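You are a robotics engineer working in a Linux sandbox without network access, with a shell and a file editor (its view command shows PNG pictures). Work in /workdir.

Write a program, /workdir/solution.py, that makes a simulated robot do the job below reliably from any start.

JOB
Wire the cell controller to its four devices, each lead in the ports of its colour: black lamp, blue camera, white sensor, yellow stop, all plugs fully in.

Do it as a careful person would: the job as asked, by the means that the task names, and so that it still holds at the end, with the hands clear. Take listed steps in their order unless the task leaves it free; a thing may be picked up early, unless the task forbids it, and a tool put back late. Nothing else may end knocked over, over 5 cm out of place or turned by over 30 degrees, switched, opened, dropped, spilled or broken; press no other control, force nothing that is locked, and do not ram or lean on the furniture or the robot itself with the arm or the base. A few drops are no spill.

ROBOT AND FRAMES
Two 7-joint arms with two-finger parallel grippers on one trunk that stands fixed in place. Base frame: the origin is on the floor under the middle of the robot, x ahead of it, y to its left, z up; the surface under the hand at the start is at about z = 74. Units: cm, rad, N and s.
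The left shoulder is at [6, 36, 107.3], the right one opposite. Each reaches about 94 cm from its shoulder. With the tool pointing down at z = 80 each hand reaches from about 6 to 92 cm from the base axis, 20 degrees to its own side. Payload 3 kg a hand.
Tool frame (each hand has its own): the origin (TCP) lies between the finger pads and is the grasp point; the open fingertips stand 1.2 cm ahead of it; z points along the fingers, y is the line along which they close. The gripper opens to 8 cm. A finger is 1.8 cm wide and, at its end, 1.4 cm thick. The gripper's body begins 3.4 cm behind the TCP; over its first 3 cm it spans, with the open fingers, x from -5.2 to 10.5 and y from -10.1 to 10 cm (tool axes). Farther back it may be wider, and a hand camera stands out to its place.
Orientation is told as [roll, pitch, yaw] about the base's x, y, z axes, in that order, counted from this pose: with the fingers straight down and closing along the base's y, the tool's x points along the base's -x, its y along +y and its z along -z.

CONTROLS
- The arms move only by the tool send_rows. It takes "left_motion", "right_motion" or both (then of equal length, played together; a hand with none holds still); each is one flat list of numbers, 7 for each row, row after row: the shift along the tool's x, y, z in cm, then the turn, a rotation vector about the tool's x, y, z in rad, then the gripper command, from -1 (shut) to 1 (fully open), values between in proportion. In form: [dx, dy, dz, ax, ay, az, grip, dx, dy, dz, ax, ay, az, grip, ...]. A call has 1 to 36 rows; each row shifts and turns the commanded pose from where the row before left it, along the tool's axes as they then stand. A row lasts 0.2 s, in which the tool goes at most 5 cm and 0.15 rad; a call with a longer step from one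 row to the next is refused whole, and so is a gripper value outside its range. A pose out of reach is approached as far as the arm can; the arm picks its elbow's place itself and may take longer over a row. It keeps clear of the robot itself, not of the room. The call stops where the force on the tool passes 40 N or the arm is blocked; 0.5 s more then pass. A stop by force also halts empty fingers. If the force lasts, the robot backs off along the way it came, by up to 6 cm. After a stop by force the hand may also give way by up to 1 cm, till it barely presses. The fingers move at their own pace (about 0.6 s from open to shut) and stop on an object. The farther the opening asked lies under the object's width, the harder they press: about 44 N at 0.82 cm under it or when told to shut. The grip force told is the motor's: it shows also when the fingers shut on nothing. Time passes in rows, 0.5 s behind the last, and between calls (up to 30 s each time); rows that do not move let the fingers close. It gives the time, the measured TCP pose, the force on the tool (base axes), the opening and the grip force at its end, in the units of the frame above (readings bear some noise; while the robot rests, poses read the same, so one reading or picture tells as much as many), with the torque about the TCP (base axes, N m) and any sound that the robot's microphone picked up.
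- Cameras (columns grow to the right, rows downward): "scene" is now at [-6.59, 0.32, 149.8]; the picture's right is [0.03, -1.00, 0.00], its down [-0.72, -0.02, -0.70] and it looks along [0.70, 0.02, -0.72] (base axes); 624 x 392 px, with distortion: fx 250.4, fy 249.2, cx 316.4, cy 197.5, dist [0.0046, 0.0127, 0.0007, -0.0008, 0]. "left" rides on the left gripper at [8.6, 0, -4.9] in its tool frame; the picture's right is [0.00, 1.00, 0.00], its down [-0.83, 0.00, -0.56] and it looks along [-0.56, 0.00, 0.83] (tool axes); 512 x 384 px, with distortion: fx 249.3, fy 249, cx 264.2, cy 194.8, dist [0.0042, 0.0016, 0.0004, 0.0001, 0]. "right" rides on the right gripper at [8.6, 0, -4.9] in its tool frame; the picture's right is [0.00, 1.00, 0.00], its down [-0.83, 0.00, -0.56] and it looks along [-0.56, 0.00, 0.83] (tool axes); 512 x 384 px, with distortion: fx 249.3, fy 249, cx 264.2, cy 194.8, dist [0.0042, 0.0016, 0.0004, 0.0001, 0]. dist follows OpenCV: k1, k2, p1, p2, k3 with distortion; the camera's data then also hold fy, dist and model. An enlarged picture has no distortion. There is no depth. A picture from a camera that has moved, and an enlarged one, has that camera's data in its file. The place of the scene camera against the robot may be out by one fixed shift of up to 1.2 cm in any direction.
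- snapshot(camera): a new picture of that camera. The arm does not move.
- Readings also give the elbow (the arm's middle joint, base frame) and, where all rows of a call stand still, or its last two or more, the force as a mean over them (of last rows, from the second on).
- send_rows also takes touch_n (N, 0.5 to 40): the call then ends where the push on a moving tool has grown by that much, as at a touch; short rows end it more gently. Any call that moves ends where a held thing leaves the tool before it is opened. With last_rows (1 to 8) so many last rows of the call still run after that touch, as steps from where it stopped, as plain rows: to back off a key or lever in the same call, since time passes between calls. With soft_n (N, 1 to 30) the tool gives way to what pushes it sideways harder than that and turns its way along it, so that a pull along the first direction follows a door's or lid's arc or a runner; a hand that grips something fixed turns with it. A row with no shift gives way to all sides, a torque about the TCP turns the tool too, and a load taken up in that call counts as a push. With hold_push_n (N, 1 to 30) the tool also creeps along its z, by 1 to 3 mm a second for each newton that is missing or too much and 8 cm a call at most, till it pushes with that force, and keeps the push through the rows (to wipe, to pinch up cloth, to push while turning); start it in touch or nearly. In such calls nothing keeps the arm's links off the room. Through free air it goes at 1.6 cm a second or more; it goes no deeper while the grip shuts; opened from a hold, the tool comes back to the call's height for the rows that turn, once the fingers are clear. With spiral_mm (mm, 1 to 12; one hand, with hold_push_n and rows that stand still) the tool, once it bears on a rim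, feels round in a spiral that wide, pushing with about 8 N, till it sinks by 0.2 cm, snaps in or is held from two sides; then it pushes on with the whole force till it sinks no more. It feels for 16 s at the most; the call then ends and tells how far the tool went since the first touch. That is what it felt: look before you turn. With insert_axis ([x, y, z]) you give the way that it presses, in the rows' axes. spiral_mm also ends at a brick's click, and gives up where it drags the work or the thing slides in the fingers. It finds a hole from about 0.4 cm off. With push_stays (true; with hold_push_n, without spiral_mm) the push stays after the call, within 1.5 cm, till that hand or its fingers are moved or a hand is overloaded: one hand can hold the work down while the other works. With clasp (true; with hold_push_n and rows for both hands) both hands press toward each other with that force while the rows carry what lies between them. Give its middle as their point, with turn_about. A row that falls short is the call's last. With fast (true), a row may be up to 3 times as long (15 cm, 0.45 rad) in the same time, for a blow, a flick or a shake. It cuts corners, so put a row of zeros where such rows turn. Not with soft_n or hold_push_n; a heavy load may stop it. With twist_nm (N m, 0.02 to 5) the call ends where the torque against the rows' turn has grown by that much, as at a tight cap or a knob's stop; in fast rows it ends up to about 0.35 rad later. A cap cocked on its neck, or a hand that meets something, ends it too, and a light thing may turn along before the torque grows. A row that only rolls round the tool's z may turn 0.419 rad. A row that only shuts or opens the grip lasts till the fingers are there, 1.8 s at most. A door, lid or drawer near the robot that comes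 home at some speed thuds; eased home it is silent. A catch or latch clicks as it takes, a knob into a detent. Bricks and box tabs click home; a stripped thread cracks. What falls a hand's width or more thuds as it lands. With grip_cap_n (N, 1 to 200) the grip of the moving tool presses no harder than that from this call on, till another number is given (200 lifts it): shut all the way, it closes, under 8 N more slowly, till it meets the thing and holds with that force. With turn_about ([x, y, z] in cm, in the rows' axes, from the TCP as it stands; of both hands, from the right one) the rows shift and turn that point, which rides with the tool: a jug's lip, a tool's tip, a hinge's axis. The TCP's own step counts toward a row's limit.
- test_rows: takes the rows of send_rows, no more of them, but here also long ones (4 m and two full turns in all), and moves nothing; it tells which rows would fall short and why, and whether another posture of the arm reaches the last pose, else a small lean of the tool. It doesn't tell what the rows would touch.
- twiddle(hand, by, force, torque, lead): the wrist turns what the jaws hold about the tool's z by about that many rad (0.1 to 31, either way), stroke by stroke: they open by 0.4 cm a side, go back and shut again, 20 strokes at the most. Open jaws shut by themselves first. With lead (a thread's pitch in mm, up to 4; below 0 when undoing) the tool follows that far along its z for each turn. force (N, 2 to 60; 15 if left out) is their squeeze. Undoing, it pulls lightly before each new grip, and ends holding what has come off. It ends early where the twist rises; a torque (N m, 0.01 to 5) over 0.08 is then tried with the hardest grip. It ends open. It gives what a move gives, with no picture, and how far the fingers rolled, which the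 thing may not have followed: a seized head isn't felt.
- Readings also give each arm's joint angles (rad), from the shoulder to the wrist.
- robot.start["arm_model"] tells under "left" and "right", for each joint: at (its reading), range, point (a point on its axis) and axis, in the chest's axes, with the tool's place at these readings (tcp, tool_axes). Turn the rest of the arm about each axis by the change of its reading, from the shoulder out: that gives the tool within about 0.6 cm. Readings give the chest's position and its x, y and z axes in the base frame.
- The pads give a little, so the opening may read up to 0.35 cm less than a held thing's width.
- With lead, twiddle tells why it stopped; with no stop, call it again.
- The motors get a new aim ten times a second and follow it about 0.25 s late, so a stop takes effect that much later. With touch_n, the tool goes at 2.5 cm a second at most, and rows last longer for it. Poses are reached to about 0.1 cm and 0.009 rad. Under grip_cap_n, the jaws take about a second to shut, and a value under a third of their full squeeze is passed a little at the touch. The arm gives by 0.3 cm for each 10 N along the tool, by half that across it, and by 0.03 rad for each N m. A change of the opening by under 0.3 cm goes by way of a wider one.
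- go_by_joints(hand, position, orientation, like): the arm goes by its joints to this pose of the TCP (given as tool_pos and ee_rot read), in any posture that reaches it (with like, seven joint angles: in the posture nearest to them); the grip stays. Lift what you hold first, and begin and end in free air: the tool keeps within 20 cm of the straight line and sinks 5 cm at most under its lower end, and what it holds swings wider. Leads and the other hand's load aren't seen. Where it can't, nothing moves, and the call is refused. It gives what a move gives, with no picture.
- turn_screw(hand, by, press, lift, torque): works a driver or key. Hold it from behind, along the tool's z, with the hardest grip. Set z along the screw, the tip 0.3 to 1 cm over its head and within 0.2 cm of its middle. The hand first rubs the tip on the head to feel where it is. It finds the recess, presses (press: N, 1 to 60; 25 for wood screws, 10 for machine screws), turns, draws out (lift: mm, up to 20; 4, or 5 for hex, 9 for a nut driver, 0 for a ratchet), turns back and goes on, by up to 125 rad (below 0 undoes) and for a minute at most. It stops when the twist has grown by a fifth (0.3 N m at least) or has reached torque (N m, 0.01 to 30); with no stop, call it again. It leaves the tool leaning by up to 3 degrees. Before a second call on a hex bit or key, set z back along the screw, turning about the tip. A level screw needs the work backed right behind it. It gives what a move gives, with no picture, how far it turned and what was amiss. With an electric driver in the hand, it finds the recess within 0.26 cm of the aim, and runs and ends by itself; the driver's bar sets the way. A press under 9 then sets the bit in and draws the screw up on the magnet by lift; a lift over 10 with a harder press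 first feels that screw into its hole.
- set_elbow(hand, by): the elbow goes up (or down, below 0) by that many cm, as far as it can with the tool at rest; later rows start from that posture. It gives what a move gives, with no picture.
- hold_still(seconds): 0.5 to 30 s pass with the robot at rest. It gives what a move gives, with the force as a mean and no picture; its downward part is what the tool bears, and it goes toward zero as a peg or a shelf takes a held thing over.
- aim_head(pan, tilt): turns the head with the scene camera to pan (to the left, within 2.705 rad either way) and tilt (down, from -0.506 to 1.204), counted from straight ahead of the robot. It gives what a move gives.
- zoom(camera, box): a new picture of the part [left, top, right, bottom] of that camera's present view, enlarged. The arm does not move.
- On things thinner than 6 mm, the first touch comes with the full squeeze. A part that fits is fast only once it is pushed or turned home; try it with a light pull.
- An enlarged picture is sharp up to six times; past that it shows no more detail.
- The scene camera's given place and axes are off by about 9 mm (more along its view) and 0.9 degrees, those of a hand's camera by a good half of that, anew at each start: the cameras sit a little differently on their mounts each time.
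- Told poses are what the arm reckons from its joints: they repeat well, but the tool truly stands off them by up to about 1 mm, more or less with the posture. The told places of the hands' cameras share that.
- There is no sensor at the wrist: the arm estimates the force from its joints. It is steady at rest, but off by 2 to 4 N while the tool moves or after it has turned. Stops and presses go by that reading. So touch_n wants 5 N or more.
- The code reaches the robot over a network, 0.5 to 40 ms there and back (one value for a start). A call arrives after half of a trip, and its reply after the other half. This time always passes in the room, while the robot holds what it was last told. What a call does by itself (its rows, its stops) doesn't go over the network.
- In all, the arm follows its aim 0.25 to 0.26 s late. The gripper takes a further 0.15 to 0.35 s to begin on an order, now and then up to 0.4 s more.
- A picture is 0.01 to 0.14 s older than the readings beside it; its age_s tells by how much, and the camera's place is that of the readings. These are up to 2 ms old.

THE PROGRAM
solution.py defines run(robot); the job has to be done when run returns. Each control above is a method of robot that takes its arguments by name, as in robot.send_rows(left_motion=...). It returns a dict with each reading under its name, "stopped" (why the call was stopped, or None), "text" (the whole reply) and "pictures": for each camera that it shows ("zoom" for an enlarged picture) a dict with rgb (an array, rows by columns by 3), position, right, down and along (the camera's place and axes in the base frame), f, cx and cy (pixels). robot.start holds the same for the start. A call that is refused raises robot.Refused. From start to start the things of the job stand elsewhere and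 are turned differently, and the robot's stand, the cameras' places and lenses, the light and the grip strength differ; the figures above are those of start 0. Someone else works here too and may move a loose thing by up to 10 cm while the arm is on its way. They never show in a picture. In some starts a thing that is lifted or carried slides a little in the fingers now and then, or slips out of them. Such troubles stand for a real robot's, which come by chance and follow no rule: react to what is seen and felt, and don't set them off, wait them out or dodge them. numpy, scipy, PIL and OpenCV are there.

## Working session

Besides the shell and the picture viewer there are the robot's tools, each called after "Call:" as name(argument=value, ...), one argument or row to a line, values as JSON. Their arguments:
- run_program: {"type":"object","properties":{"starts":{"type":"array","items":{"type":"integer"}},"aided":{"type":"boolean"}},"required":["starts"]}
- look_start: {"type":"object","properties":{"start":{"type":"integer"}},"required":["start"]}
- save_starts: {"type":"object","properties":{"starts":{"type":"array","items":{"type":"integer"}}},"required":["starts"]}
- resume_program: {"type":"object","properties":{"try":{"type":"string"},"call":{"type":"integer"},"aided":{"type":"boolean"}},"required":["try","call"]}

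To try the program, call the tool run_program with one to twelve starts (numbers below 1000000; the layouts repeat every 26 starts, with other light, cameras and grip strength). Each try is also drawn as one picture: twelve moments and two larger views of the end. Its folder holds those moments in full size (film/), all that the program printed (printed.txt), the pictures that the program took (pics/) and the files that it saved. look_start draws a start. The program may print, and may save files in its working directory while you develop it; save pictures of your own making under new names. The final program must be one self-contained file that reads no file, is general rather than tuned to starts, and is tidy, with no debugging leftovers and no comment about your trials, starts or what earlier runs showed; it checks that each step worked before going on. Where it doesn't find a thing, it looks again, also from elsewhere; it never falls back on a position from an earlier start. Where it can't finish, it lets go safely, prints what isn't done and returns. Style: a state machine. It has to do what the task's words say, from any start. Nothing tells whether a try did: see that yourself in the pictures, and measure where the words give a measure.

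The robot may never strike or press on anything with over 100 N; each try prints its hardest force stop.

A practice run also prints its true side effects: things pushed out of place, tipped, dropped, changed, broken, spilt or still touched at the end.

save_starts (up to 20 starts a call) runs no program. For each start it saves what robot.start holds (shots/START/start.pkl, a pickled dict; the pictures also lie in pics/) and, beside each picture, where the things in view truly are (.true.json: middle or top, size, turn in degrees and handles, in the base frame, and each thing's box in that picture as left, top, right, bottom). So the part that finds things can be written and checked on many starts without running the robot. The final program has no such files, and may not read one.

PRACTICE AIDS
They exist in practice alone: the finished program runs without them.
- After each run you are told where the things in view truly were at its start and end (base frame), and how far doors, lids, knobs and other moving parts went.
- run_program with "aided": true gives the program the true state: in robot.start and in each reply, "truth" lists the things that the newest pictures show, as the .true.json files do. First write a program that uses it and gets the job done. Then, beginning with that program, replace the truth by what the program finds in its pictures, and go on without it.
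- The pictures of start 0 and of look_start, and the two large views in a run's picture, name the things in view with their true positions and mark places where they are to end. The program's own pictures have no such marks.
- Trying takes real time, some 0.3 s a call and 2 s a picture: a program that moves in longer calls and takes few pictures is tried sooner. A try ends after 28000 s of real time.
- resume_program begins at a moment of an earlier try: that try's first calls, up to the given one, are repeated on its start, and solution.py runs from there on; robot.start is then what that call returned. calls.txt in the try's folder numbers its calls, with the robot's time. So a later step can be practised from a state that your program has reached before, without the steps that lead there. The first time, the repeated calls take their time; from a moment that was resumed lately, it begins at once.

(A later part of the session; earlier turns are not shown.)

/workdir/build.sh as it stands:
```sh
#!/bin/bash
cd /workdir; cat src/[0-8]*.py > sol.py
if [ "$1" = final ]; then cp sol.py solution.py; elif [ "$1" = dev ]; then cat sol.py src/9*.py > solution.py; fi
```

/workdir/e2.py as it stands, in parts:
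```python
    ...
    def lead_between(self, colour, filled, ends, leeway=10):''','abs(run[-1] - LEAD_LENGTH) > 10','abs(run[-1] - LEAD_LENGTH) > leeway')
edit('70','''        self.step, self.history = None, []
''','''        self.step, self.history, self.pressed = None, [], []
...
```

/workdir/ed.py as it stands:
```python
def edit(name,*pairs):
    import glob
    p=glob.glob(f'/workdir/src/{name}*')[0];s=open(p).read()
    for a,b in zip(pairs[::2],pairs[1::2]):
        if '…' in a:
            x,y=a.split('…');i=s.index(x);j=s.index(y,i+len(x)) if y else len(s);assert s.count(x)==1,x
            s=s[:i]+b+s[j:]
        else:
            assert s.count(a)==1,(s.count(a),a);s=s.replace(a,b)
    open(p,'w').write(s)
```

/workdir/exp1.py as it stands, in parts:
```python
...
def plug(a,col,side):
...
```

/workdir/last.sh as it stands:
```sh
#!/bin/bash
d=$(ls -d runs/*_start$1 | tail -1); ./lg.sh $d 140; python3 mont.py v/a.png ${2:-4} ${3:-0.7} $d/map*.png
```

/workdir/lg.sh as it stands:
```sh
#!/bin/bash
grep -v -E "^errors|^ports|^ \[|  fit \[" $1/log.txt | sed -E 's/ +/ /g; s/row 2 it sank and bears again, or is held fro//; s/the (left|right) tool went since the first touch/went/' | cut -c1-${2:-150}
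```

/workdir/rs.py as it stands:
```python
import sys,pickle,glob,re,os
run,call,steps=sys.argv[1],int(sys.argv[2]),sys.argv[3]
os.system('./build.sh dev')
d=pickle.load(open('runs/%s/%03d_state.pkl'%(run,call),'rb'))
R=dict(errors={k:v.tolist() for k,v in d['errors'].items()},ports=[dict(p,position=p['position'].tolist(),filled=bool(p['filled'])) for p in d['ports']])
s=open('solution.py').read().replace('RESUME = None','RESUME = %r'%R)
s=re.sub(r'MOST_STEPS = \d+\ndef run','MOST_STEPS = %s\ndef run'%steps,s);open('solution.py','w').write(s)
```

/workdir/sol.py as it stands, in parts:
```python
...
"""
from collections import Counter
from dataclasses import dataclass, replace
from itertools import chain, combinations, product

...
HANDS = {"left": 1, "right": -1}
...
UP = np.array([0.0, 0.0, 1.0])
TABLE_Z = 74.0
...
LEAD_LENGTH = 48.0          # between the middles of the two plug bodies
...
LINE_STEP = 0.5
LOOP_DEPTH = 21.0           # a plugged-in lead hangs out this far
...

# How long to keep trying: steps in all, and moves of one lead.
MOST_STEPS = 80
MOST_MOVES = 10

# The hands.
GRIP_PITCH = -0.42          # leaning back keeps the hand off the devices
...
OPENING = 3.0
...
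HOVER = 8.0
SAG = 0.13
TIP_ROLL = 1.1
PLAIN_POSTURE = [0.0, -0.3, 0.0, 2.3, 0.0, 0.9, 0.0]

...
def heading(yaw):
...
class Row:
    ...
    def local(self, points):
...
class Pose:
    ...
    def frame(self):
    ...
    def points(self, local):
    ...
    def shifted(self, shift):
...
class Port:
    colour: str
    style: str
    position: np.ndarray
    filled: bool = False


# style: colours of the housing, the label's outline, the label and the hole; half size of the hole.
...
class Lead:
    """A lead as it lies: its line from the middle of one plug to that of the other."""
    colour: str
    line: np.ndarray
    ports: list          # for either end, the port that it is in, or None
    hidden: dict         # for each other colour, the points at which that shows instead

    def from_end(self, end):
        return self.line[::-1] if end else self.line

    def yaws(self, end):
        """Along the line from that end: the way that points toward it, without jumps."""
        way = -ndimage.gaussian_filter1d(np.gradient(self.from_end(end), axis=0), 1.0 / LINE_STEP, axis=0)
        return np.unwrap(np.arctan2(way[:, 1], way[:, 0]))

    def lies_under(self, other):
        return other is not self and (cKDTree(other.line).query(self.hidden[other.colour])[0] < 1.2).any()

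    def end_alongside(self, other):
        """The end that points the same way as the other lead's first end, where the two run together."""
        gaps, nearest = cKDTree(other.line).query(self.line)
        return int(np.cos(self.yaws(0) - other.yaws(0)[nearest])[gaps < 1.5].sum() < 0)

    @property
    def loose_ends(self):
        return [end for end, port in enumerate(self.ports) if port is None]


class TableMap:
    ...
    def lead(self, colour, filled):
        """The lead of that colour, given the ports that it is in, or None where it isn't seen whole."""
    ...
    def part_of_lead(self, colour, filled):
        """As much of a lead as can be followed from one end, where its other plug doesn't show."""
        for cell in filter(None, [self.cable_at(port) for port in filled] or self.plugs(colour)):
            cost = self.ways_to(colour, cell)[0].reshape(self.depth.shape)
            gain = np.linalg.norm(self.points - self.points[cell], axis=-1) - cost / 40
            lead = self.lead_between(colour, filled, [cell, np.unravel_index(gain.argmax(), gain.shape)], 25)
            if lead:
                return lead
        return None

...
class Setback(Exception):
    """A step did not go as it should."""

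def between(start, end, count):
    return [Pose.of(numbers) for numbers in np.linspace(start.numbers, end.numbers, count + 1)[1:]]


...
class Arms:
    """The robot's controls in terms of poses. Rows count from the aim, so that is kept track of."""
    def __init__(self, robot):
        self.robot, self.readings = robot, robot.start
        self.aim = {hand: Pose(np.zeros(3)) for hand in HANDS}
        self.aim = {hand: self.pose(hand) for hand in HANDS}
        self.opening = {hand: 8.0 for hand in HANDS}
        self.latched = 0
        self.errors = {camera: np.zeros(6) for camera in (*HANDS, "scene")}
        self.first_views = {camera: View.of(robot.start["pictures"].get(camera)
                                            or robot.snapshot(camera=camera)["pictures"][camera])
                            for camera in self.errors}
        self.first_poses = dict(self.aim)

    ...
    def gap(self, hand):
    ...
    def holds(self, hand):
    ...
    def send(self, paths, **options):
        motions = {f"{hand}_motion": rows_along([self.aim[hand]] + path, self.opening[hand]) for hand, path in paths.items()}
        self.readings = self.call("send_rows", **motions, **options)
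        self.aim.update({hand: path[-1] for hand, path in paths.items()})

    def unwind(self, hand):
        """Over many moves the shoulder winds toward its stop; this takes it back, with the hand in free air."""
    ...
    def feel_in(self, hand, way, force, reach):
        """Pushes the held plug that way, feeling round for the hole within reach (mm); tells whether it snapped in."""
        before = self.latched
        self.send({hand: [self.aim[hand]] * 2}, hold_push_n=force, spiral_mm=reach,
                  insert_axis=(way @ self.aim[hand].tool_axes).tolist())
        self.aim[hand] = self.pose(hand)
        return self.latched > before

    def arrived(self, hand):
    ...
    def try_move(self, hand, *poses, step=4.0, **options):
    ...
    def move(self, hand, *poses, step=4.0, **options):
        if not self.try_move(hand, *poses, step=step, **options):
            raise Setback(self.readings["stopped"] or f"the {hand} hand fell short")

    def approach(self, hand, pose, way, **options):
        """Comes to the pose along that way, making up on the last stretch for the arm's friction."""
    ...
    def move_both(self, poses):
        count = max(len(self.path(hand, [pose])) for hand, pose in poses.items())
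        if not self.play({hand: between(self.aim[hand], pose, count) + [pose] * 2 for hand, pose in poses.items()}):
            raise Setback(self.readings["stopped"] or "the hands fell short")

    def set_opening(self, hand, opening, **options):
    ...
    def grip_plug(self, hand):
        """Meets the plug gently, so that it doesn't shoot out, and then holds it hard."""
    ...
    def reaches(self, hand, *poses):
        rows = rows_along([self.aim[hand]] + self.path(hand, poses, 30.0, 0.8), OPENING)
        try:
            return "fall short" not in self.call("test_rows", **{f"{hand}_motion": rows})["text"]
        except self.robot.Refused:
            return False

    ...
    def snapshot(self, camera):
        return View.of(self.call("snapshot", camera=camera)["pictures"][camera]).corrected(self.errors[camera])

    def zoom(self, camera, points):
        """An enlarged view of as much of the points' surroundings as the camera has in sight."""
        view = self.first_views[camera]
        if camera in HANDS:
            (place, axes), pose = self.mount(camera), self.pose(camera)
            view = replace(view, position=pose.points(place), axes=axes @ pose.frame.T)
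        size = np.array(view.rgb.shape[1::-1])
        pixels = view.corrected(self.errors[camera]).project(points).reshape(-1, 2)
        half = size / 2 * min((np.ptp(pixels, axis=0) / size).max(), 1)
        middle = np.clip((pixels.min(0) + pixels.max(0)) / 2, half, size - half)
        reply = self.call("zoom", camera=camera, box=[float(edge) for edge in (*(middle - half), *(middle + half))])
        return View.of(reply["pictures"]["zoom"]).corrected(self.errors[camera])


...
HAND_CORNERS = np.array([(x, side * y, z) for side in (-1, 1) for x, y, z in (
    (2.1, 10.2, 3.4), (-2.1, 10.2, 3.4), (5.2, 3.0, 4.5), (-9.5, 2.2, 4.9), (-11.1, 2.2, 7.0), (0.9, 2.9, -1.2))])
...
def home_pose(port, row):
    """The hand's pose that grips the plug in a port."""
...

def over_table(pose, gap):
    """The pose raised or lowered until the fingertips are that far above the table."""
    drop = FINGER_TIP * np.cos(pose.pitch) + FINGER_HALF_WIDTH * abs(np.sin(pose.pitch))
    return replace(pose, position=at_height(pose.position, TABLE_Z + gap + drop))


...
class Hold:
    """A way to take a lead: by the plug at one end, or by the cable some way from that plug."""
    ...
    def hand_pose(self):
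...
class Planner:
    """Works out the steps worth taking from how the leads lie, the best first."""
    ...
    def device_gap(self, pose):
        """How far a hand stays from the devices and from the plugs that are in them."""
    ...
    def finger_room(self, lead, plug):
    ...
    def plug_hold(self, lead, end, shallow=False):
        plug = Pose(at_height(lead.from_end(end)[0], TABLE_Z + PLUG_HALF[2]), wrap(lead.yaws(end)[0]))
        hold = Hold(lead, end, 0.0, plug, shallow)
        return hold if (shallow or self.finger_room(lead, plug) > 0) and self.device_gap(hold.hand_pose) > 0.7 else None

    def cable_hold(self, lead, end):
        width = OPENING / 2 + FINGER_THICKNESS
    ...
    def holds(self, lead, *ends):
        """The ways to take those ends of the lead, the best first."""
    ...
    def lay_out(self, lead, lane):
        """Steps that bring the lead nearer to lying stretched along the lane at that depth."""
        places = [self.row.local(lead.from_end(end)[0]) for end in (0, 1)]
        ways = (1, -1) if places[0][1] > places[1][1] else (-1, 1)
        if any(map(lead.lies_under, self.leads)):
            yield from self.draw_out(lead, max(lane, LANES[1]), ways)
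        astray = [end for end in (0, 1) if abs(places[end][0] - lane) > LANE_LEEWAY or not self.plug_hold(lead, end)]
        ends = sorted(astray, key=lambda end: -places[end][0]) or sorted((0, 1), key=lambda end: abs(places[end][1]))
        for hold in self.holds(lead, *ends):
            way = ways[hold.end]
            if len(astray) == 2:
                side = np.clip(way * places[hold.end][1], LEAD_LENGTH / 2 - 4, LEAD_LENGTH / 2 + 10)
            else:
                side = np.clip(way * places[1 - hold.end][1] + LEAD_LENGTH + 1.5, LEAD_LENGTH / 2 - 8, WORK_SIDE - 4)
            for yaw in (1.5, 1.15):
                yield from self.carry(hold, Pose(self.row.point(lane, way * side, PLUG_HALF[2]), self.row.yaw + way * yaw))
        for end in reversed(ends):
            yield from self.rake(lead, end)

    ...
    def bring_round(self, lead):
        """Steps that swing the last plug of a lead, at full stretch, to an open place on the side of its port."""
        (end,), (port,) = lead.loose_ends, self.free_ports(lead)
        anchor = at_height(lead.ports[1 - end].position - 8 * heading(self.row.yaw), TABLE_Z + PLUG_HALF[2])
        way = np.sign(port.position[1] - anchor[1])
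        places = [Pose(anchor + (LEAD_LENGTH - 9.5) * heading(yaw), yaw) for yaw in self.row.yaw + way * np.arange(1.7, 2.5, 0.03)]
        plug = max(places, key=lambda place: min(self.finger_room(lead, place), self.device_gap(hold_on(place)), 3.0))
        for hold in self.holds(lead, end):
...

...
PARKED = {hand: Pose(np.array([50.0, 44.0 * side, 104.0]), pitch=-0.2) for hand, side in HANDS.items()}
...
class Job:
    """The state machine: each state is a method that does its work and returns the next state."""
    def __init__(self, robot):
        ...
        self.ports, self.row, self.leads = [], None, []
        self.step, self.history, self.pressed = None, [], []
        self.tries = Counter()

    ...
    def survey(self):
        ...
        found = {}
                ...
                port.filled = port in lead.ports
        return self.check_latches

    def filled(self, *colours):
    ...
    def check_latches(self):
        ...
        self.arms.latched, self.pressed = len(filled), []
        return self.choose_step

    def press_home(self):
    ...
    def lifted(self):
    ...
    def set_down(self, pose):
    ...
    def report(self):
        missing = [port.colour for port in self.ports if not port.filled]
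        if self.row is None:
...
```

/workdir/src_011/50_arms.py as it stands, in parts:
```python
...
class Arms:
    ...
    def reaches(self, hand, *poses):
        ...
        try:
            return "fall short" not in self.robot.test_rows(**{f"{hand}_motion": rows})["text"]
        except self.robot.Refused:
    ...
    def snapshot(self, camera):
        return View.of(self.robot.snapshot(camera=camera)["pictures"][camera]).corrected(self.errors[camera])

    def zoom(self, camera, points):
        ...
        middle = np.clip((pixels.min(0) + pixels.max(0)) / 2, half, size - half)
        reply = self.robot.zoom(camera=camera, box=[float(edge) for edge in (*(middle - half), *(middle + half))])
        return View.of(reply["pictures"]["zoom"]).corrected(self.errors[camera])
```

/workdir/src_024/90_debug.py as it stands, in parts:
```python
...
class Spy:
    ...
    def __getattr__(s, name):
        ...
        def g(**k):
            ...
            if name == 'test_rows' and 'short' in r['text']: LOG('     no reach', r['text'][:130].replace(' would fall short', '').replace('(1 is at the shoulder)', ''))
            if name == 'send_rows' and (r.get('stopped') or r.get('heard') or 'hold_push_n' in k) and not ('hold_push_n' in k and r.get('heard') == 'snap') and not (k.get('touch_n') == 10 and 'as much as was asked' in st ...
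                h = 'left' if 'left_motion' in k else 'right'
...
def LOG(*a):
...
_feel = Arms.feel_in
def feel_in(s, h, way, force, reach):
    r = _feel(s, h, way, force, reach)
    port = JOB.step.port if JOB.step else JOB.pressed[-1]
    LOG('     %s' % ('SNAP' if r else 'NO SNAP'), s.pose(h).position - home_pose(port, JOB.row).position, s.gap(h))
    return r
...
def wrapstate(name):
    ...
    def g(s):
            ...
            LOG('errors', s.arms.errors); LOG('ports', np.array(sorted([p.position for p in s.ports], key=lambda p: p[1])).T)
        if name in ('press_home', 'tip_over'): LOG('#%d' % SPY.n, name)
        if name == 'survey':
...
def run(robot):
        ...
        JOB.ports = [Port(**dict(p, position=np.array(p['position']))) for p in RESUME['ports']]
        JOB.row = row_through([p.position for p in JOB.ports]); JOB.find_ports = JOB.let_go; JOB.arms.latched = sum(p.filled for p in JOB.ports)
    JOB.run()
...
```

```bash
cd /workdir && python3 - <<'E'
from ed import edit
edit('00',"TIP_ROLL = 1.1\n","TWIST = 0.8                 # a roll and a yaw of this much turn a lead over by a quarter\n",
 "from collections import Counter\n","from collections import Counter\nfrom contextlib import suppress\n")
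edit('50','''def between(start''','''class FellShort(Setback):
    """An arm could not follow its rows to the end."""


def between(start''',
'    def unwind(self, hand):…    def feel_in','''    def is_at(self, hand, pose):
        return np.allclose(self.aim[hand].numbers, pose.numbers)

    def is_wound(self, hand):
        """Whether the shoulder or the forearm has wound toward its stop, as they do over many moves."""
        angles = np.abs(self.readings[f"{hand}_joint angles"])
        return max(angles[0], angles[2], 2 * angles[4]) > 0.6

    def go_by_joints(self, hand, pose):
        """Takes a hand that is in free air to the pose, with the arm in a plain posture."""
        self.readings = self.call("go_by_joints", hand=hand, position=pose.position.tolist(),
                                  orientation=Rotation.from_matrix(pose.frame).as_euler("xyz").tolist(),
                                  like=PLAIN_POSTURE)
        self.aim[hand] = pose
        if not self.arrived(hand):
            self.aim[hand] = self.pose(hand)
            raise self.setback()

    def setback(self):
        stopped = self.readings["stopped"]
        return Setback(stopped) if stopped else FellShort("an arm fell short of its aim")

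''',
'raise Setback(self.readings["stopped"] or f"the {hand} hand fell short")','raise self.setback()',
'raise Setback(self.readings["stopped"] or "the hands fell short")','raise self.setback()')
edit('70','    def tip_over(self):…    def report','''    def clear_of_devices(self, pose, gap):
        return pose.shifted(-max(self.row.local(pose.position)[0] + gap, 0) * heading(self.row.yaw))

    def tip_over(self):
        """A flat plug that lies on its edge doesn't fit its port: the lead is twisted till it rolls over."""
        hand = self.step.hand
        self.tries["tip over"] += 1
        for twist in np.roll([TWIST, -TWIST], self.tries["tip over"]):
            low = replace(self.clear_of_devices(self.arms.aim[hand], LOOP_DEPTH), roll=twist)
            low = low.shifted((TABLE_Z + 1 - low.points(HAND_CORNERS)[:, 2].min()) * UP)
            high = replace(low.shifted(16 * UP - 10 * heading(low.yaw)), yaw=low.yaw + twist)
            poses = (self.lifted(), replace(high, yaw=low.yaw, roll=0.0), high, low.shifted(4 * UP))
            if self.arms.reaches(hand, *poses, low):
                self.arms.move(hand, *poses, step=2.0)
                self.arms.try_move(hand, low, step=1.0, touch_n=10)
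                return self.let_go
        raise Setback(f"the {self.step.port.colour} lead can't be turned over here")

    def put_back(self):
        """Lays what the hand still holds down where it was taken from."""
        if self.step and self.step.state != "rake" and self.arms.holds(self.step.hand):
            hand, place = self.step.hand, self.step.hold.hand_pose
            clear = self.clear_of_devices(self.arms.aim[hand], 8)
            raised = max(clear, over_table(clear, HOVER), key=lambda pose: pose.position[2])
            with suppress(Setback, self.robot.Refused):
                try:
                    self.arms.move(hand, clear, raised, place.shifted(HOVER * UP), step=1.5)
                except FellShort:
                    self.arms.go_by_joints(hand, place.shifted(HOVER * UP))
                self.set_down(place)
        return self.let_go

    def let_go(self):
        for hand in HANDS:
            pose = self.arms.aim[hand]
            if pose.position[2] < TABLE_Z + 2 * HOVER or self.arms.opening[hand] < OPENING:
                self.arms.set_opening(hand, OPENING)
                self.arms.move(hand, pose.shifted(HOVER * pose.frame[:, 2]), step=2.0)
        return self.survey if self.row else self.find_ports

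    def park(self):
        away = {hand: pose for hand, pose in PARKED.items() if not self.arms.is_at(hand, pose)}
        if away:
            with suppress(FellShort):
                self.arms.move_both(away)
        for hand, pose in away.items():
            if self.arms.is_wound(hand) or not self.arms.is_at(hand, pose):
                self.arms.go_by_joints(hand, pose)

''')
edit('30','''    hidden: dict         # for each other colour, the points at which that shows instead
''','''    hidden: dict         # for each other colour, the points at which that shows instead
    whole: bool = True   # if not, the line stops short of the second plug

    @property
    def length(self):
        return LEAD_LENGTH if self.whole else min(LINE_STEP * len(self.line), LEAD_LENGTH)
''','''gain.shape)], 25)
            if lead:
                return lead''','''gain.shape)], 25)
            if lead:
                return replace(lead, whole=False)''')
edit('60','''        hold = Hold(lead, end, 0.0, plug, shallow)
        return hold if (shallow or self.finger_room(lead, plug) > 0) and self.device_gap(hold.hand_pose) > 0.7 else None
''','''        hold = Hold(lead, end, 0.0, plug, shallow)
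        free = (shallow or self.finger_room(lead, plug) > 0) and self.device_gap(hold.hand_pose) > 0.7
        return hold if free and (lead.whole or end == 0) else None
''',"        if any(map(lead.lies_under, self.leads)):\n","        if not lead.whole or any(map(lead.lies_under, self.leads)):\n",
"anchor + (LEAD_LENGTH - 9.5)","anchor + (lead.length - 9.5)")
E
cat > src/91_test.py <<'E'

_pi = Job.plug_in
def plug_in(s):
    if s.tries['tip over'] == 0: return s.tip_over
    if s.tries['tip over'] == 1: s.tries['tip over'] = 2
    return _pi(s)
Job.plug_in = plug_in
E
python3 rs.py 024_start75 249 5
```

```text
(no output)
```

Call:
resume_program(
  try="024_start75",
  call=249,
  aided=true,
)

```text
start 75: the program ran to its end; ended at 594 s after 96 calls; force stops 0; side effects: none; picture: runs/027_start75/film.png
truly, at the start (base frame, cm): yellow lead middle [51.2, -14.4, 74.3]; yellow plug middle [44.6, 9.7, 74.7], turned 15.0 degrees; yellow plug middle [57.5, -38.6, 74.7], turned -165.0 degrees; blue lead middle [53.9, -6.2, 74.3]; blue plug middle [50.9, 17.7, 74.7], turned 8.0 degrees; blue plug middle [57.3, -30.2, 74.7], turned -172.0 degrees; black lead middle [69.7, 4.0, 74.3]; black plug middle [63.5, 27.1, 74.7], turned 17.0 degrees; black plug middle [75.6, -19.3, 74.7], turned -165.0 degrees; white lead middle [65.4, -4.2, 74.3]; white plug middle [64.1, 19.7, 74.7], turned 4.0 degrees; white plug middle [67.1, -28.1, 74.7], turned -177.0 degrees; palm cover middle [57.0, -57.9, 74.4], turned -2.0 degrees; thumb nut middle [67.5, -56.5, 74.7], turned 90.0 degrees; thumb nut middle [73.7, -56.5, 74.7], turned 90.0 degrees
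truly, at the end (base frame, cm): yellow lead middle [64.5, -21.5, 76.3]; yellow plug middle [76.5, -8.0, 78.0], turned -90.0 degrees; yellow plug middle [76.5, -35.0, 78.0], turned -90.0 degrees; blue lead middle [63.2, 9.8, 76.3]; blue plug middle [75.6, 15.0, 78.0], turned -90.0 degrees; blue plug middle [75.6, 3.7, 78.0], turned -90.0 degrees; black lead middle [64.5, 11.6, 76.4]; black plug middle [75.5, 25.0, 78.0], turned 40.0 degrees; black plug middle [75.5, -2.0, 78.0], turned -139.0 degrees; white lead middle [63.4, -19.5, 75.8]; white plug middle [75.4, -13.7, 78.0], turned -90.0 degrees; white plug middle [75.4, -25.0, 78.0], turned -90.0 degrees; palm cover middle [57.0, -57.9, 74.4], turned -2.0 degrees; thumb nut middle [67.5, -56.5, 74.7], turned 90.0 degrees; gripper palm middle [55.7, -70.0, 76.0], turned -87.0 degrees; thumb nut middle [73.7, -56.5, 74.7], turned 90.0 degrees
All eight plugs are in.
steps 5 setbacks 0
```

```bash
cd /workdir && ./last.sh 75 3 0.7
```

```text
#7 t=396 plug_in blue left d=0.0 [45.78 20.14 1.5 ] -> [74.78 15.16 -0. ] 
#17 tip_over
#24 t=426 plug_in blue left d=0.0 [48.78 20.94 1.35] -> [74.78 15.16 -0. ] 
 SNAP [ 0.1 -0.12 0.15] 1.63
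#42 t=459 plug_in blue left d=0.0 [ 45.58 -17.66 -2. ] -> [74.78 3.85 -0. ] 
 SNAP [-0.16 -0.08 0.27] 1.62
#60 t=492 plug_in yellow right d=0.0 [ 39.38 -36.66 -1.48] -> [ 74.78 -34.93 -0. ] 
 #71 None {'went': [0.52, 0.04, 0.05]} [73.91, -34.91, 79.04] [-7.0, 1.0, 1.6]
 NO SNAP [-0.87 0.02 0.17] 1.62
 SNAP [-0.13 0.03 0.16] 1.62
#79 t=557 plug_in yellow right d=0.0 [42.58 -3.66 2.05] -> [74.78 -7.85 -0. ] 
 SNAP [ 0.08 -0.1 0.16] 1.63
!! All eight plugs are in.
```

```bash
cd /workdir && cat > src/91_test.py <<'E'

ROUND_TIPS = ("yellow",)
_pi = Job.plug_in
def tr(s, tag):
    s.arms.robot.snapshot(camera='scene')
    LOG('   T', tag, [(np.round(t['centre'], 2).tolist(), t['yaw']) for t in SPY.truth if t['name'] == s.step.hold.lead.colour + ' plug'])
def plug_in(s):
    tr(s, 'held')
    if s.step.port.colour == 'blue' and s.tries['x'] < 2:
        s.tries['x'] += 1
        hand = s.step.hand; A = s.arms
        start = A.aim[hand]; sign = 1
        high = start.shifted(30 * UP - 16 * heading(start.yaw) + 10 * heading(0))
        A.move(hand, s.lifted(), high, step=2.0)
        A.move(hand, replace(high, roll=1.7 * sign)); tr(s, 'rolled')
        low = replace(start, roll=0.9 * sign)
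        low = low.shifted((TABLE_Z + 0.8 - low.points(HAND_CORNERS)[:, 2].min()) * UP + 3 * heading(0))
        A.move(hand, low.shifted(8 * UP), step=2.0); A.move(hand, low, step=1.0, touch_n=10); tr(s, 'low')
        return s.let_go
    return _pi(s)
Job.plug_in = plug_in
E
python3 rs.py 024_start75 213 8
```

```text
(no output)
```

Call:
resume_program(
  try="024_start75",
  call=213,
  aided=true,
)

```text
start 75: the program ran to its end; ended at 624 s after 159 calls; force stops 0; side effects: none; picture: runs/028_start75/film.png
truly, at the start (base frame, cm): yellow lead middle [51.2, -14.4, 74.3]; yellow plug middle [44.6, 9.7, 74.7], turned 15.0 degrees; yellow plug middle [57.5, -38.6, 74.7], turned -165.0 degrees; blue lead middle [53.9, -6.2, 74.3]; blue plug middle [50.9, 17.7, 74.7], turned 8.0 degrees; blue plug middle [57.3, -30.2, 74.7], turned -172.0 degrees; black lead middle [69.7, 4.0, 74.3]; black plug middle [63.5, 27.1, 74.7], turned 17.0 degrees; black plug middle [75.6, -19.3, 74.7], turned -165.0 degrees; white lead middle [65.4, -4.2, 74.3]; white plug middle [64.1, 19.7, 74.7], turned 4.0 degrees; white plug middle [67.1, -28.1, 74.7], turned -177.0 degrees; palm cover middle [57.0, -57.9, 74.4], turned -2.0 degrees; thumb nut middle [67.5, -56.5, 74.7], turned 90.0 degrees; thumb nut middle [73.7, -56.5, 74.7], turned 90.0 degrees
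truly, at the end (base frame, cm): yellow lead middle [56.6, -22.6, 75.1]; yellow plug middle [41.7, -2.9, 74.7], turned 30.0 degrees; yellow plug middle [76.5, -35.0, 78.0], turned -90.0 degrees; blue lead middle [63.3, 9.0, 75.8]; blue plug middle [75.6, 15.0, 78.0], turned -90.0 degrees; blue plug middle [75.6, 3.7, 78.0], turned -90.0 degrees; black lead middle [64.9, 11.6, 76.1]; black plug middle [75.5, 25.0, 78.0], turned 90.0 degrees; black plug middle [75.5, -2.0, 78.0], turned 90.0 degrees; white lead middle [63.3, -19.6, 76.0]; white plug middle [75.4, -13.7, 78.1], turned -90.0 degrees; white plug middle [75.4, -25.0, 78.0], turned -90.0 degrees; palm cover middle [57.0, -57.9, 74.4], turned -2.0 degrees; thumb nut middle [67.5, -56.5, 74.7], turned 90.0 degrees; gripper palm middle [55.7, -70.0, 76.0], turned -87.0 degrees; thumb nut middle [73.7, -56.5, 74.7], turned 90.0 degrees
plug_in: an arm fell short of its aim
plug_in: an arm fell short of its aim
Not done: these plugs are not in their ports: yellow.
steps 8 setbacks 2
```

```bash
cd /workdir && ./last.sh 75 3 0.7
```

```text
#7 t=332 plug_in black left d=0.0 [50.18 26.14 1.58] -> [74.78 25.16 -0. ] 
 gap 1.33 z 75.72
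 T held [([49.8, 25.8, 74.9], 87.0), ([51.9, -22.3, 74.8], -99.0)]
#18 tip_over
#25 t=364 plug_in black left d=0.0 [52.78 27.14 1.5 ] -> [74.78 25.16 -0. ] 
 T held [([52.5, 26.8, 74.7], 174.0), ([49.7, -21.1, 74.7], -4.0)]
 SNAP [-0. -0.12 0.27] 1.62
#44 t=395 plug_in black left d=0.0 [ 50.18 -10.46 -1.9 ] -> [74.78 -1.85 -0. ] 
 T held [([75.5, 25.0, 78.0], 90.0), ([50.0, -10.6, 74.7], -17.0)]
 SNAP [-0.1 -0.1 0.2] 1.62
#63 t=428 plug_in blue left d=0.0 [45.78 20.14 1.5 ] -> [74.78 15.16 -0. ] 
 T held [([45.5, 19.9, 74.7], -4.0), ([45.4, -28.4, 74.7], 180.0)]
 #73 miss [-0.16 0.12 -0.11 -0. -0. -0.84] [-2.391, -1.101, 2.606, 0.464, 0.347, 2.559, 1.754] ['joint 3 at its end']
 #74 miss [-0.17 0.09 -0.09 -0. -0. -0.84] [-2.389, -1.101, 2.606, 0.463, 0.347, 2.559, 1.754] []
!! plug_in: an arm fell short of its aim
#83 t=460 plug_in blue left d=0.0 [45.98 20.14 1.44] -> [74.78 15.16 -0. ] 
 T held [([45.6, 19.9, 74.7], -3.0), ([46.0, -28.4, 74.7], -179.0)]
 #93 miss [-0.19 0.24 -0.1 -0. 0. -0.85] [-2.445, -1.045, 2.829, 0.525, 0.197, 2.515, 1.82] ['joint 3 at its end']
 #94 miss [-0.21 0.18 -0.09 -0. 0.01 -0.85] [-2.443, -1.044, 2.827, 0.527, 0.197, 2.512, 1.819] []
!! plug_in: an arm fell short of its aim
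#103 t=492 plug_in blue left d=0.0 [ 46.78 -27.86 -1.57] -> [74.78 3.85 -0. ] 
 T held [([45.5, 20.1, 74.7], -2.0), ([46.7, -28.2, 74.7], -179.0)]
 SNAP [-0.21 -0.07 0.19] 1.62
#121 t=528 plug_in blue left d=0.0 [45.58 28.94 1.44] -> [74.78 15.16 -0. ] 
 T held [([45.3, 28.7, 74.7], -9.0), ([75.6, 3.7, 78.0], -90.0)]
 SNAP [ 0.09 -0.12 0.25] 1.62
#140 t=561 plug_in yellow right d=0.0 [ 39.38 -36.66 -1.48] -> [ 74.78 -34.93 -0. ] 
 T held [([39.0, 12.3, 74.7], -3.0), ([39.0, -37.7, 74.7], 180.0)]
 #152 None {'went': [0.42, -0.02, 0.13]} [73.81, -34.96, 79.19] [-11.6, 1.0, 2.1]
 NO SNAP [-0.97 -0.03 0.32] 1.63
 SNAP [0.02 0.05 0.19] 1.62
!! Not done: these plugs are not in their ports: yellow.
```

```bash
cd /workdir && sed -i 's/sign = 1/sign = -1/; s/replace(high, roll=1.7 \* sign)/replace(high, roll=0.7 * sign, yaw=high.yaw + 1.5 * sign)/; s/10 \* heading(0))/16 * heading(0))/' src/91_test.py && cat >> src/91_test.py <<'E'
_f2 = Arms.feel_in
def feel2(s, *a):
    t = s.readings['time']; r = _f2(s, *a)
    if not r: LOG('   TEXT', s.readings['time'] - t, [l for l in s.readings['text'].split('\n') if not l.startswith(('left', 'right', 'chest', 'head', 'time'))][:4])
    return r
Arms.feel_in = feel2
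E
python3 rs.py 024_start75 249 5
```

```text
(no output)
```

Call:
resume_program(
  try="024_start75",
  call=249,
  aided=true,
)

```text
start 75: the program ran to its end; ended at 550 s after 100 calls; force stops 0; side effects: none; picture: runs/029_start75/film.png
truly, at the start (base frame, cm): yellow lead middle [51.2, -14.4, 74.3]; yellow plug middle [44.6, 9.7, 74.7], turned 15.0 degrees; yellow plug middle [57.5, -38.6, 74.7], turned -165.0 degrees; blue lead middle [53.9, -6.2, 74.3]; blue plug middle [50.9, 17.7, 74.7], turned 8.0 degrees; blue plug middle [57.3, -30.2, 74.7], turned -172.0 degrees; black lead middle [69.7, 4.0, 74.3]; black plug middle [63.5, 27.1, 74.7], turned 17.0 degrees; black plug middle [75.6, -19.3, 74.7], turned -165.0 degrees; white lead middle [65.4, -4.2, 74.3]; white plug middle [64.1, 19.7, 74.7], turned 4.0 degrees; white plug middle [67.1, -28.1, 74.7], turned -177.0 degrees; palm cover middle [57.0, -57.9, 74.4], turned -2.0 degrees; thumb nut middle [67.5, -56.5, 74.7], turned 90.0 degrees; thumb nut middle [73.7, -56.5, 74.7], turned 90.0 degrees
truly, at the end (base frame, cm): yellow lead middle [39.0, -12.6, 74.3]; yellow plug middle [39.0, 12.3, 74.7], turned -3.0 degrees; yellow plug middle [39.1, -37.7, 74.7], turned -180.0 degrees; blue lead middle [62.9, 9.6, 76.5]; blue plug middle [75.6, 15.0, 78.0], turned 90.0 degrees; blue plug middle [75.6, 3.7, 78.0], turned 90.0 degrees; black lead middle [64.4, 11.5, 76.6]; black plug middle [75.5, 25.0, 78.0], turned 32.0 degrees; black plug middle [75.5, -2.0, 78.0], turned -145.0 degrees; white lead middle [63.3, -19.6, 76.0]; white plug middle [75.4, -13.7, 78.1], turned -90.0 degrees; white plug middle [75.4, -25.0, 78.0], turned -90.0 degrees;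 palm cover middle [57.0, -57.9, 74.4], turned -2.0 degrees; thumb nut middle [67.5, -56.5, 74.7], turned 90.0 degrees; thumb nut middle [73.7, -56.5, 74.7], turned 90.0 degrees; gripper palm middle [55.7, -70.0, 76.0], turned -87.0 degrees
plug_in: stopped in row 7 (left hand): the held thing left the tool; the commanded pose is now the m
Not done: these plugs are not in their ports: yellow, yellow.
steps 5 setbacks 1
```

```bash
cd /workdir && ./lg.sh $(ls -d runs/*_start75 | tail -1) 400
```

```text
#7 t=396 plug_in blue left d=0.0 [45.78 20.14 1.5 ] -> [74.78 15.16 -0. ] 
 T held [([45.5, 19.9, 74.7], -3.0), ([45.4, -28.4, 74.7], 180.0)]
 T rolled [([61.4, 2.3, 104.9], -88.0), ([45.5, -22.3, 75.0], 80.0)]
 T low [([49.4, 19.9, 80.7], -3.0), ([45.5, -27.2, 74.8], -174.0)]
#28 t=432 plug_in blue left d=0.0 [48.98 21.34 1.5 ] -> [74.78 15.16 -0. ] 
 gap 1.34 z 75.72
 T held [([48.4, 21.2, 74.9], -133.0), ([45.5, -27.0, 74.8], -146.0)]
 T rolled [([64.0, 4.1, 105.1], 90.0), ([46.7, -21.0, 74.9], -14.0)]
 T low [([52.2, 21.3, 80.8], 176.0), ([46.4, -25.1, 74.7], -2.0)]
#49 t=469 plug_in blue left d=0.0 [54.58 22.54 1.25] -> [74.78 15.16 -0. ] 
 T held [([54.4, 22.4, 74.7], 162.0), ([46.4, -25.0, 74.7], -2.0)]
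 SNAP [-0.1 -0.11 0.18] 1.62
#67 t=497 plug_in blue left d=0.0 [ 47.58 -19.26 -1.89] -> [74.78 3.85 -0. ] 
 T held [([75.6, 15.0, 78.0], 90.0), ([47.2, -19.6, 74.7], -20.0)]
 #76 row 7 the held thing left the tool; the comma {} [50.03, -14.75, 83.66] [-0.3, 0.9, 0.1]
!! plug_in: stopped in row 7 (left hand): the held thing left the tool; the commanded pose is now the measured one
#82 t=518 plug_in blue left d=0.0 [ 48.38 -19.06 -1.88] -> [74.78 3.85 -0. ] 
 T held [([75.6, 15.0, 78.0], 90.0), ([48.2, -19.5, 74.7], -17.0)]
 SNAP [-0.21 -0.1 0.23] 1.62
!! Not done: these plugs are not in their ports: yellow, yellow.
```

```bash
cd /workdir && cat > src/91_test.py <<'E'

_pi = Job.plug_in
def tr(s, tag):
    s.arms.robot.snapshot(camera='scene')
    LOG('   T', tag, [(np.round(t['centre'], 2).tolist(), t['yaw']) for t in SPY.truth if t['name'] == s.step.hold.lead.colour + ' plug'])
def plug_in(s):
    r = _pi(s); c = s.step.port.colour
    s.tries[c] += 1
    if s.tries[c] <= 2:
        hand = s.step.hand; A = s.arms
        A.move(hand, A.aim[hand].shifted(-(0.7 if c == 'blue' else 0.8 * s.tries[c]) * heading(0)), step=0.15); tr(s, 'pulled')
    return r
Job.plug_in = plug_in
E
python3 rs.py 024_start75 249 7
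```

```text
(no output)
```

Call:
resume_program(
  try="024_start75",
  call=249,
  aided=true,
)

```text
start 75: the program ran to its end; ended at 540 s after 86 calls; force stops 0; side effects: none; picture: runs/030_start75/film.png
truly, at the start (base frame, cm): yellow lead middle [51.2, -14.4, 74.3]; yellow plug middle [44.6, 9.7, 74.7], turned 15.0 degrees; yellow plug middle [57.5, -38.6, 74.7], turned -165.0 degrees; blue lead middle [53.9, -6.2, 74.3]; blue plug middle [50.9, 17.7, 74.7], turned 8.0 degrees; blue plug middle [57.3, -30.2, 74.7], turned -172.0 degrees; black lead middle [69.7, 4.0, 74.3]; black plug middle [63.5, 27.1, 74.7], turned 17.0 degrees; black plug middle [75.6, -19.3, 74.7], turned -165.0 degrees; white lead middle [65.4, -4.2, 74.3]; white plug middle [64.1, 19.7, 74.7], turned 4.0 degrees; white plug middle [67.1, -28.1, 74.7], turned -177.0 degrees; palm cover middle [57.0, -57.9, 74.4], turned -2.0 degrees; thumb nut middle [67.5, -56.5, 74.7], turned 90.0 degrees; thumb nut middle [73.7, -56.5, 74.7], turned 90.0 degrees
truly, at the end (base frame, cm): yellow lead middle [63.6, -21.5, 76.1]; yellow plug middle [75.0, -8.0, 77.9], turned -90.0 degrees; yellow plug middle [76.1, -35.0, 78.0], turned -90.0 degrees; blue lead middle [62.9, 9.7, 76.2]; blue plug middle [75.3, 15.0, 78.0], turned -90.0 degrees; blue plug middle [75.4, 3.7, 78.0], turned -90.0 degrees; black lead middle [64.5, 11.6, 76.4]; black plug middle [75.5, 25.0, 78.0], turned 40.0 degrees; black plug middle [75.5, -2.0, 78.0], turned -135.0 degrees; white lead middle [63.4, -19.4, 75.8]; white plug middle [75.4, -13.7, 78.0], turned -90.0 degrees; white plug middle [75.4, -25.0, 78.0], turned -90.0 degrees; palm cover middle [57.0, -57.9, 74.4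], turned -2.0 degrees; thumb nut middle [67.5, -56.5, 74.7], turned 90.0 degrees; gripper palm middle [55.7, -70.0, 76.0], turned -87.0 degrees; thumb nut middle [73.7, -56.5, 74.7], turned 90.0 degrees
All eight plugs are in.
steps 4 setbacks 0
```

```bash
cd /workdir && ./lg.sh $(ls -d runs/*_start75 | tail -1) 150
```

```text
#7 t=396 plug_in blue left d=0.0 [45.78 20.14 1.5 ] -> [74.78 15.16 -0. ] 
 SNAP [-0.01 -0.13 0.28] 1.62
 T pulled [([75.3, 15.0, 78.0], -90.0), ([46.1, -18.5, 74.7], 158.0)]
#27 t=430 plug_in blue left d=0.0 [ 46.58 -18.06 -1.95] -> [74.78 3.85 -0. ] 
 SNAP [-0.24 -0.11 0.2 ] 1.62
 T pulled [([75.3, 15.0, 78.0], -90.0), ([75.4, 3.7, 78.0], -90.0)]
#47 t=464 plug_in yellow right d=0.0 [ 39.38 -36.66 -1.48] -> [ 74.78 -34.93 -0. ] 
 SNAP [-0.19 -0.07 0.15] 1.62
 T pulled [([41.8, -2.8, 74.7], 30.0), ([76.1, -35.0, 78.0], -90.0)]
#67 t=501 plug_in yellow right d=0.0 [42.78 -3.66 2. ] -> [74.78 -7.85 -0. ] 
 SNAP [-0.06 -0.11 0.18] 1.63
 T pulled [([75.1, -8.0, 78.1], -90.0)]
!! All eight plugs are in.
```

```bash
cd /workdir && python3 - <<'E'
from ed import edit
edit('20',"    filled: bool = False\n","    filled: bool = False\n    pressed: bool = False\n")
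edit('50',"        self.latched = 0\n","",
'    def call(self…    def send','',
'self.call("send_rows", **motions','self.robot.send_rows(**motions',
'''        self.readings = self.call("go_by_joints"…        self.aim[hand] = pose''','''        orientation = Rotation.from_matrix(pose.frame).as_euler("xyz")
        self.readings = self.robot.go_by_joints(hand=hand, position=pose.position.tolist(),
                                                orientation=orientation.tolist(), like=PLAIN_POSTURE)
''',
"        before = self.latched\n","",
"return self.latched > before",'return "snap" in str(self.readings.get("heard"))',
'self.call("test_rows", **','self.robot.test_rows(**',
'self.call("snapshot", camera','self.robot.snapshot(camera',
'self.call("zoom", camera','self.robot.zoom(camera')
edit('70',"self.step, self.history, self.pressed = None, [], []","self.step, self.history = None, []",
"        return self.check_latches\n","        return self.choose_step\n",
'    def filled(self…    def rake','''    def filled(self, colour):
        return [port for port in self.ports if port.filled and port.colour == colour]

    def to_press(self):
        return [port for port in self.ports if port.filled and not port.pressed and self.tries[port] < MOST_PRESSES]

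    def choose_step(self):
        planner = Planner(self.row, self.ports, self.leads, self.history)
        self.step = next(filter(self.in_reach, planner.steps()), None) if len(self.history) < MOST_STEPS else None
        if self.step is None:
            return self.press_home if self.to_press() else self.report
        self.history.append(self.step)
        for port in self.ports:
            port.pressed = False
        return self.rake if self.step.state == "rake" else self.take_hold

    def in_reach(self, step):
        above = step.hold.hand_pose.shifted(HOVER * UP)
        return self.arms.reaches(step.hand, above, step.hold.hand_pose, above, *step.poses)

''',
'''        if not (self.arms.feel_in…    def clear_of''','''        snapped = self.arms.feel_in(hand, ahead, 20, 7) or self.arms.holds(hand) and self.arms.feel_in(hand, ahead, 28, 4)
        port.filled = snapped or not self.arms.holds(hand)      # a lost plug may have stayed in: the survey will tell
        if not snapped:
            raise Setback(f"the {port.colour} plug did not snap in")
        return self.let_go

    def press_home(self):
        """A tug can draw a plug back without a sound, so in the end each one is pressed till it goes no deeper."""
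        port, ahead = max(self.to_press(), key=lambda port: port.position[1]), heading(self.row.yaw)
        self.tries[port] += 1
        idle, hand = sorted(HANDS, key=lambda hand: HANDS[hand] * self.row.local(port.position)[1])
        self.park(idle)
        pose = home_pose(port, self.row).shifted(SAG * UP - 0.3 * ahead)
        self.arms.opening[hand] = OPENING
        self.arms.move(hand, drawn_back(pose))
        self.arms.approach(hand, pose, -pose.frame[:, 2], touch_n=15)
        port.filled = self.arms.grip_plug(hand)
        if port.filled:
            self.arms.feel_in(hand, ahead, 20, 2)
            port.pressed = self.arms.holds(hand) and (self.arms.pose(hand).position - pose.position) @ ahead < 0.5
        self.arms.set_opening(hand, OPENING)
        self.arms.move(hand, drawn_back(self.arms.aim[hand]), step=2.0)
        return self.press_home if port.filled and self.to_press() else self.survey

''',
"self.arms.move(hand, pose.shifted(HOVER * pose.frame[:, 2]), step=2.0)","self.arms.move(hand, drawn_back(pose), step=2.0)",
'''    def park(self):
        away = {hand: pose for hand, pose in PARKED.items() if not self.arms.is_at(hand, pose)}''','''    def park(self, *hands):
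        away = {hand: PARKED[hand] for hand in hands or HANDS if not self.arms.is_at(hand, PARKED[hand])}''',
'''        missing = [port.colour for port in self.ports if not port.filled]''','''        missing = [port.colour for port in self.ports if not (port.filled and port.pressed)]''',
"these plugs are not in their ports","these plugs are not fully in")
edit('60','def over_table','''def drawn_back(pose):
    """The hand's pose drawn back along its fingers."""
    return pose.shifted(HOVER * pose.frame[:, 2])


def over_table''')
edit('00',"# How long to keep trying: steps in all, and moves of one lead.","# How long to keep trying: steps in all, moves of one lead and presses on one plug.","MOST_MOVES = 10\n","MOST_MOVES = 10\nMOST_PRESSES = 6\n")
edit('90',"port = JOB.step.port if JOB.step else JOB.pressed[-1]","port = JOB.step.port if JOB.step else max(JOB.to_press(), key=lambda port: port.position[1])",
"    r = _feel(s, h, way, force, reach)\n","    t = SPY.t; r = _feel(s, h, way, force, reach)\n",
"('SNAP' if r else 'NO SNAP')","('SNAP' if r else 'NO SNAP' if JOB.step else 'press')","JOB.row).position, s.gap(h))","JOB.row).position, s.gap(h), s.readings[h + '_force'], '%.0fs' % (SPY.t - t))",
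"('hold_push_n' in k and r.get('heard') == 'snap')","('hold_push_n' in k and (r.get('heard') == 'snap' or not JOB.step))",
"if name in ('press_home', 'tip_over'):","if name in ('tip_over',):",
"; JOB.arms.latched = sum(p.filled for p in JOB.ports)","")
E
sed -i "s/filled=bool(p\['filled'\]))/filled=bool(p['filled']),pressed=False)/" rs.py
python3 rs.py 024_start75 249 7
```

```text
(no output)
```

Call:
resume_program(
  try="024_start75",
  call=249,
  aided=true,
)

```text
start 75: the program ran to its end; ended at 811 s after 162 calls; force stops 0; side effects: none; picture: runs/031_start75/film.png
truly, at the start (base frame, cm): yellow lead middle [51.2, -14.4, 74.3]; yellow plug middle [44.6, 9.7, 74.7], turned 15.0 degrees; yellow plug middle [57.5, -38.6, 74.7], turned -165.0 degrees; blue lead middle [53.9, -6.2, 74.3]; blue plug middle [50.9, 17.7, 74.7], turned 8.0 degrees; blue plug middle [57.3, -30.2, 74.7], turned -172.0 degrees; black lead middle [69.7, 4.0, 74.3]; black plug middle [63.5, 27.1, 74.7], turned 17.0 degrees; black plug middle [75.6, -19.3, 74.7], turned -165.0 degrees; white lead middle [65.4, -4.2, 74.3]; white plug middle [64.1, 19.7, 74.7], turned 4.0 degrees; white plug middle [67.1, -28.1, 74.7], turned -177.0 degrees; palm cover middle [57.0, -57.9, 74.4], turned -2.0 degrees; thumb nut middle [67.5, -56.5, 74.7], turned 90.0 degrees; thumb nut middle [73.7, -56.5, 74.7], turned 90.0 degrees
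truly, at the end (base frame, cm): yellow lead middle [64.5, -21.5, 76.2]; yellow plug middle [76.5, -8.0, 78.0], turned -90.0 degrees; yellow plug middle [76.5, -35.0, 78.0], turned -90.0 degrees; blue lead middle [63.2, 9.7, 76.3]; blue plug middle [75.6, 15.0, 78.0], turned -90.0 degrees; blue plug middle [75.6, 3.7, 78.0], turned -90.0 degrees; black lead middle [64.5, 11.5, 76.4]; black plug middle [75.5, 25.0, 78.0], turned 94.0 degrees; black plug middle [75.5, -2.0, 78.0], turned -83.0 degrees; white lead middle [63.4, -19.4, 75.7]; white plug middle [75.4, -13.7, 78.0], turned -90.0 degrees; white plug middle [75.5, -25.0, 78.0], turned -90.0 degrees; palm cover middle [57.0, -57.9, 74.4], turned -2.0 degrees; thumb nut middle [67.5, -56.5, 74.7], turned 90.0 degrees; gripper palm middle [55.7, -70.0, 76.0], turned -87.0 degrees; thumb nut middle [73.7, -56.5, 74.7], turned 90.0 degrees
All eight plugs are in.
steps 4 setbacks 0
```

```bash
cd /workdir && ./lg.sh $(ls -d runs/*_start75 | tail -1) 150
```

```text
#7 t=396 plug_in blue left d=0.0 [45.78 20.14 1.5 ] -> [74.78 15.16 -0. ] 
 SNAP [-0.02 -0.11 0.17] 1.63 [-2.1, 0.0, 0.6] 5s
 T pulled [([75.3, 15.0, 78.0], -90.0), ([46.0, -18.6, 74.7], 158.0)]
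#27 t=430 plug_in blue left d=0.0 [ 46.38 -18.26 -1.97] -> [74.78 3.85 -0. ] 
 SNAP [-0.18 -0.09 0.19] 1.62 [0.1, 0.8, -0.8] 5s
 T pulled [([75.3, 15.0, 78.0], -90.0), ([75.3, 3.7, 78.0], -90.0)]
#47 t=466 plug_in yellow right d=0.0 [ 39.38 -36.66 -1.48] -> [ 74.78 -34.93 -0. ] 
 SNAP [-0.2 -0.05 0.15] 1.62 [-1.5, -1.0, 0.4] 6s
 T pulled [([41.7, -2.8, 74.7], 30.0), ([76.0, -35.0, 78.0], -90.0)]
#67 t=501 plug_in yellow right d=0.0 [42.58 -3.66 2.04] -> [74.78 -7.85 -0. ] 
 SNAP [-0.05 -0.13 0.15] 1.63 [-3.3, -0.5, 0.9] 8s
 T pulled [([75.1, -8.0, 78.0], -90.0)]
 gap 1.34 z 78.94
 press [-0.24 -0.11 0.08] 1.33 [-0.4, -0.4, 0.2] 15s
 press [ 0.06 -0.13 0.21] 1.63 [-5.0, 0.6, -3.1] 17s
 press [ 0.11 -0.11 0.16] 1.63 [-11.5, 3.8, -2.1] 17s
 gap 1.31 z 79.05
 press [-0.26 -0.07 0.19] 1.31 [0.2, -0.4, 0.0] 12s
 press [ 0.9 -0.15 0.24] 1.63 [-6.3, 2.7, -2.7] 17s
 press [-0.1 -0.07 0.14] 1.63 [-8.8, -1.4, -2.7] 17s
 press [-0.23 -0.16 0.01] 1.63 [-10.4, 0.6, 3.1] 17s
 press [-0.32 -0.06 0.15] 1.62 [-9.9, -2.7, 3.1] 17s
 press [ 0.2 -0.02 0.21] 1.63 [-11.4, -0.9, -3.0] 17s
!! All eight plugs are in.
```

```bash
cd /workdir && python3 - <<'E'
from ed import edit
edit('50','    def feel_in…    def arrived','''    def feel_in(self, hand, way):
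        """Pushes the held plug that way, feeling round for the hole; tells whether it snapped in."""
        self.send({hand: [self.aim[hand]] * 2}, hold_push_n=PUSH, spiral_mm=7,
                  insert_axis=(way @ self.aim[hand].tool_axes).tolist())
        self.aim[hand] = self.pose(hand)
        return self.snapped()

    def push_in(self, hand, way):
        """Pushes the held plug straight on till it bears; tells whether it snapped in."""
        self.try_move(hand, self.aim[hand].shifted(2.5 * way), step=0.1, touch_n=PUSH)
        return self.snapped()

    def snapped(self):
        return "snap" in str(self.readings.get("heard"))

''')
edit('70','''        snapped = self.arms.feel_in…        port.filled = snapped''','''        snapped = any(self.arms.holds(hand) and push(hand, ahead) for push in (self.arms.feel_in, self.arms.push_in) * 2)
''',"self.arms.feel_in(hand, ahead, 20, 2)","self.arms.push_in(hand, ahead)")
edit('00',"SAG = 0.13\n","SAG = 0.13\nPUSH = 20\n")
edit('90',"_feel = Arms.feel_in…_arr = ",'''def spy_push(name):
    f = getattr(Arms, name)
    def g(s, h, way):
        t = SPY.t; r = f(s, h, way)
        port = JOB.step.port if JOB.step else max(JOB.to_press(), key=lambda port: port.position[1])
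        off = s.pose(h).position - home_pose(port, JOB.row).position
        usual = np.abs(off).max() < .45 and (r and name == 'feel_in' or not JOB.step)
        LOG('     fit [' * usual, '    %s' % name, ('SNAP' if r else 'NO SNAP' if JOB.step else 'press'), off, s.gap(h), s.readings[h + '_force'], '%.0fs' % (SPY.t - t))
        return r
    setattr(Arms, name, g)
spy_push('feel_in'); spy_push('push_in')
''',"k.get('touch_n') == 10 and","k.get('touch_n') in (10, 20) and")
E
python3 rs.py 024_start75 249 7
```

```text
(no output)
```

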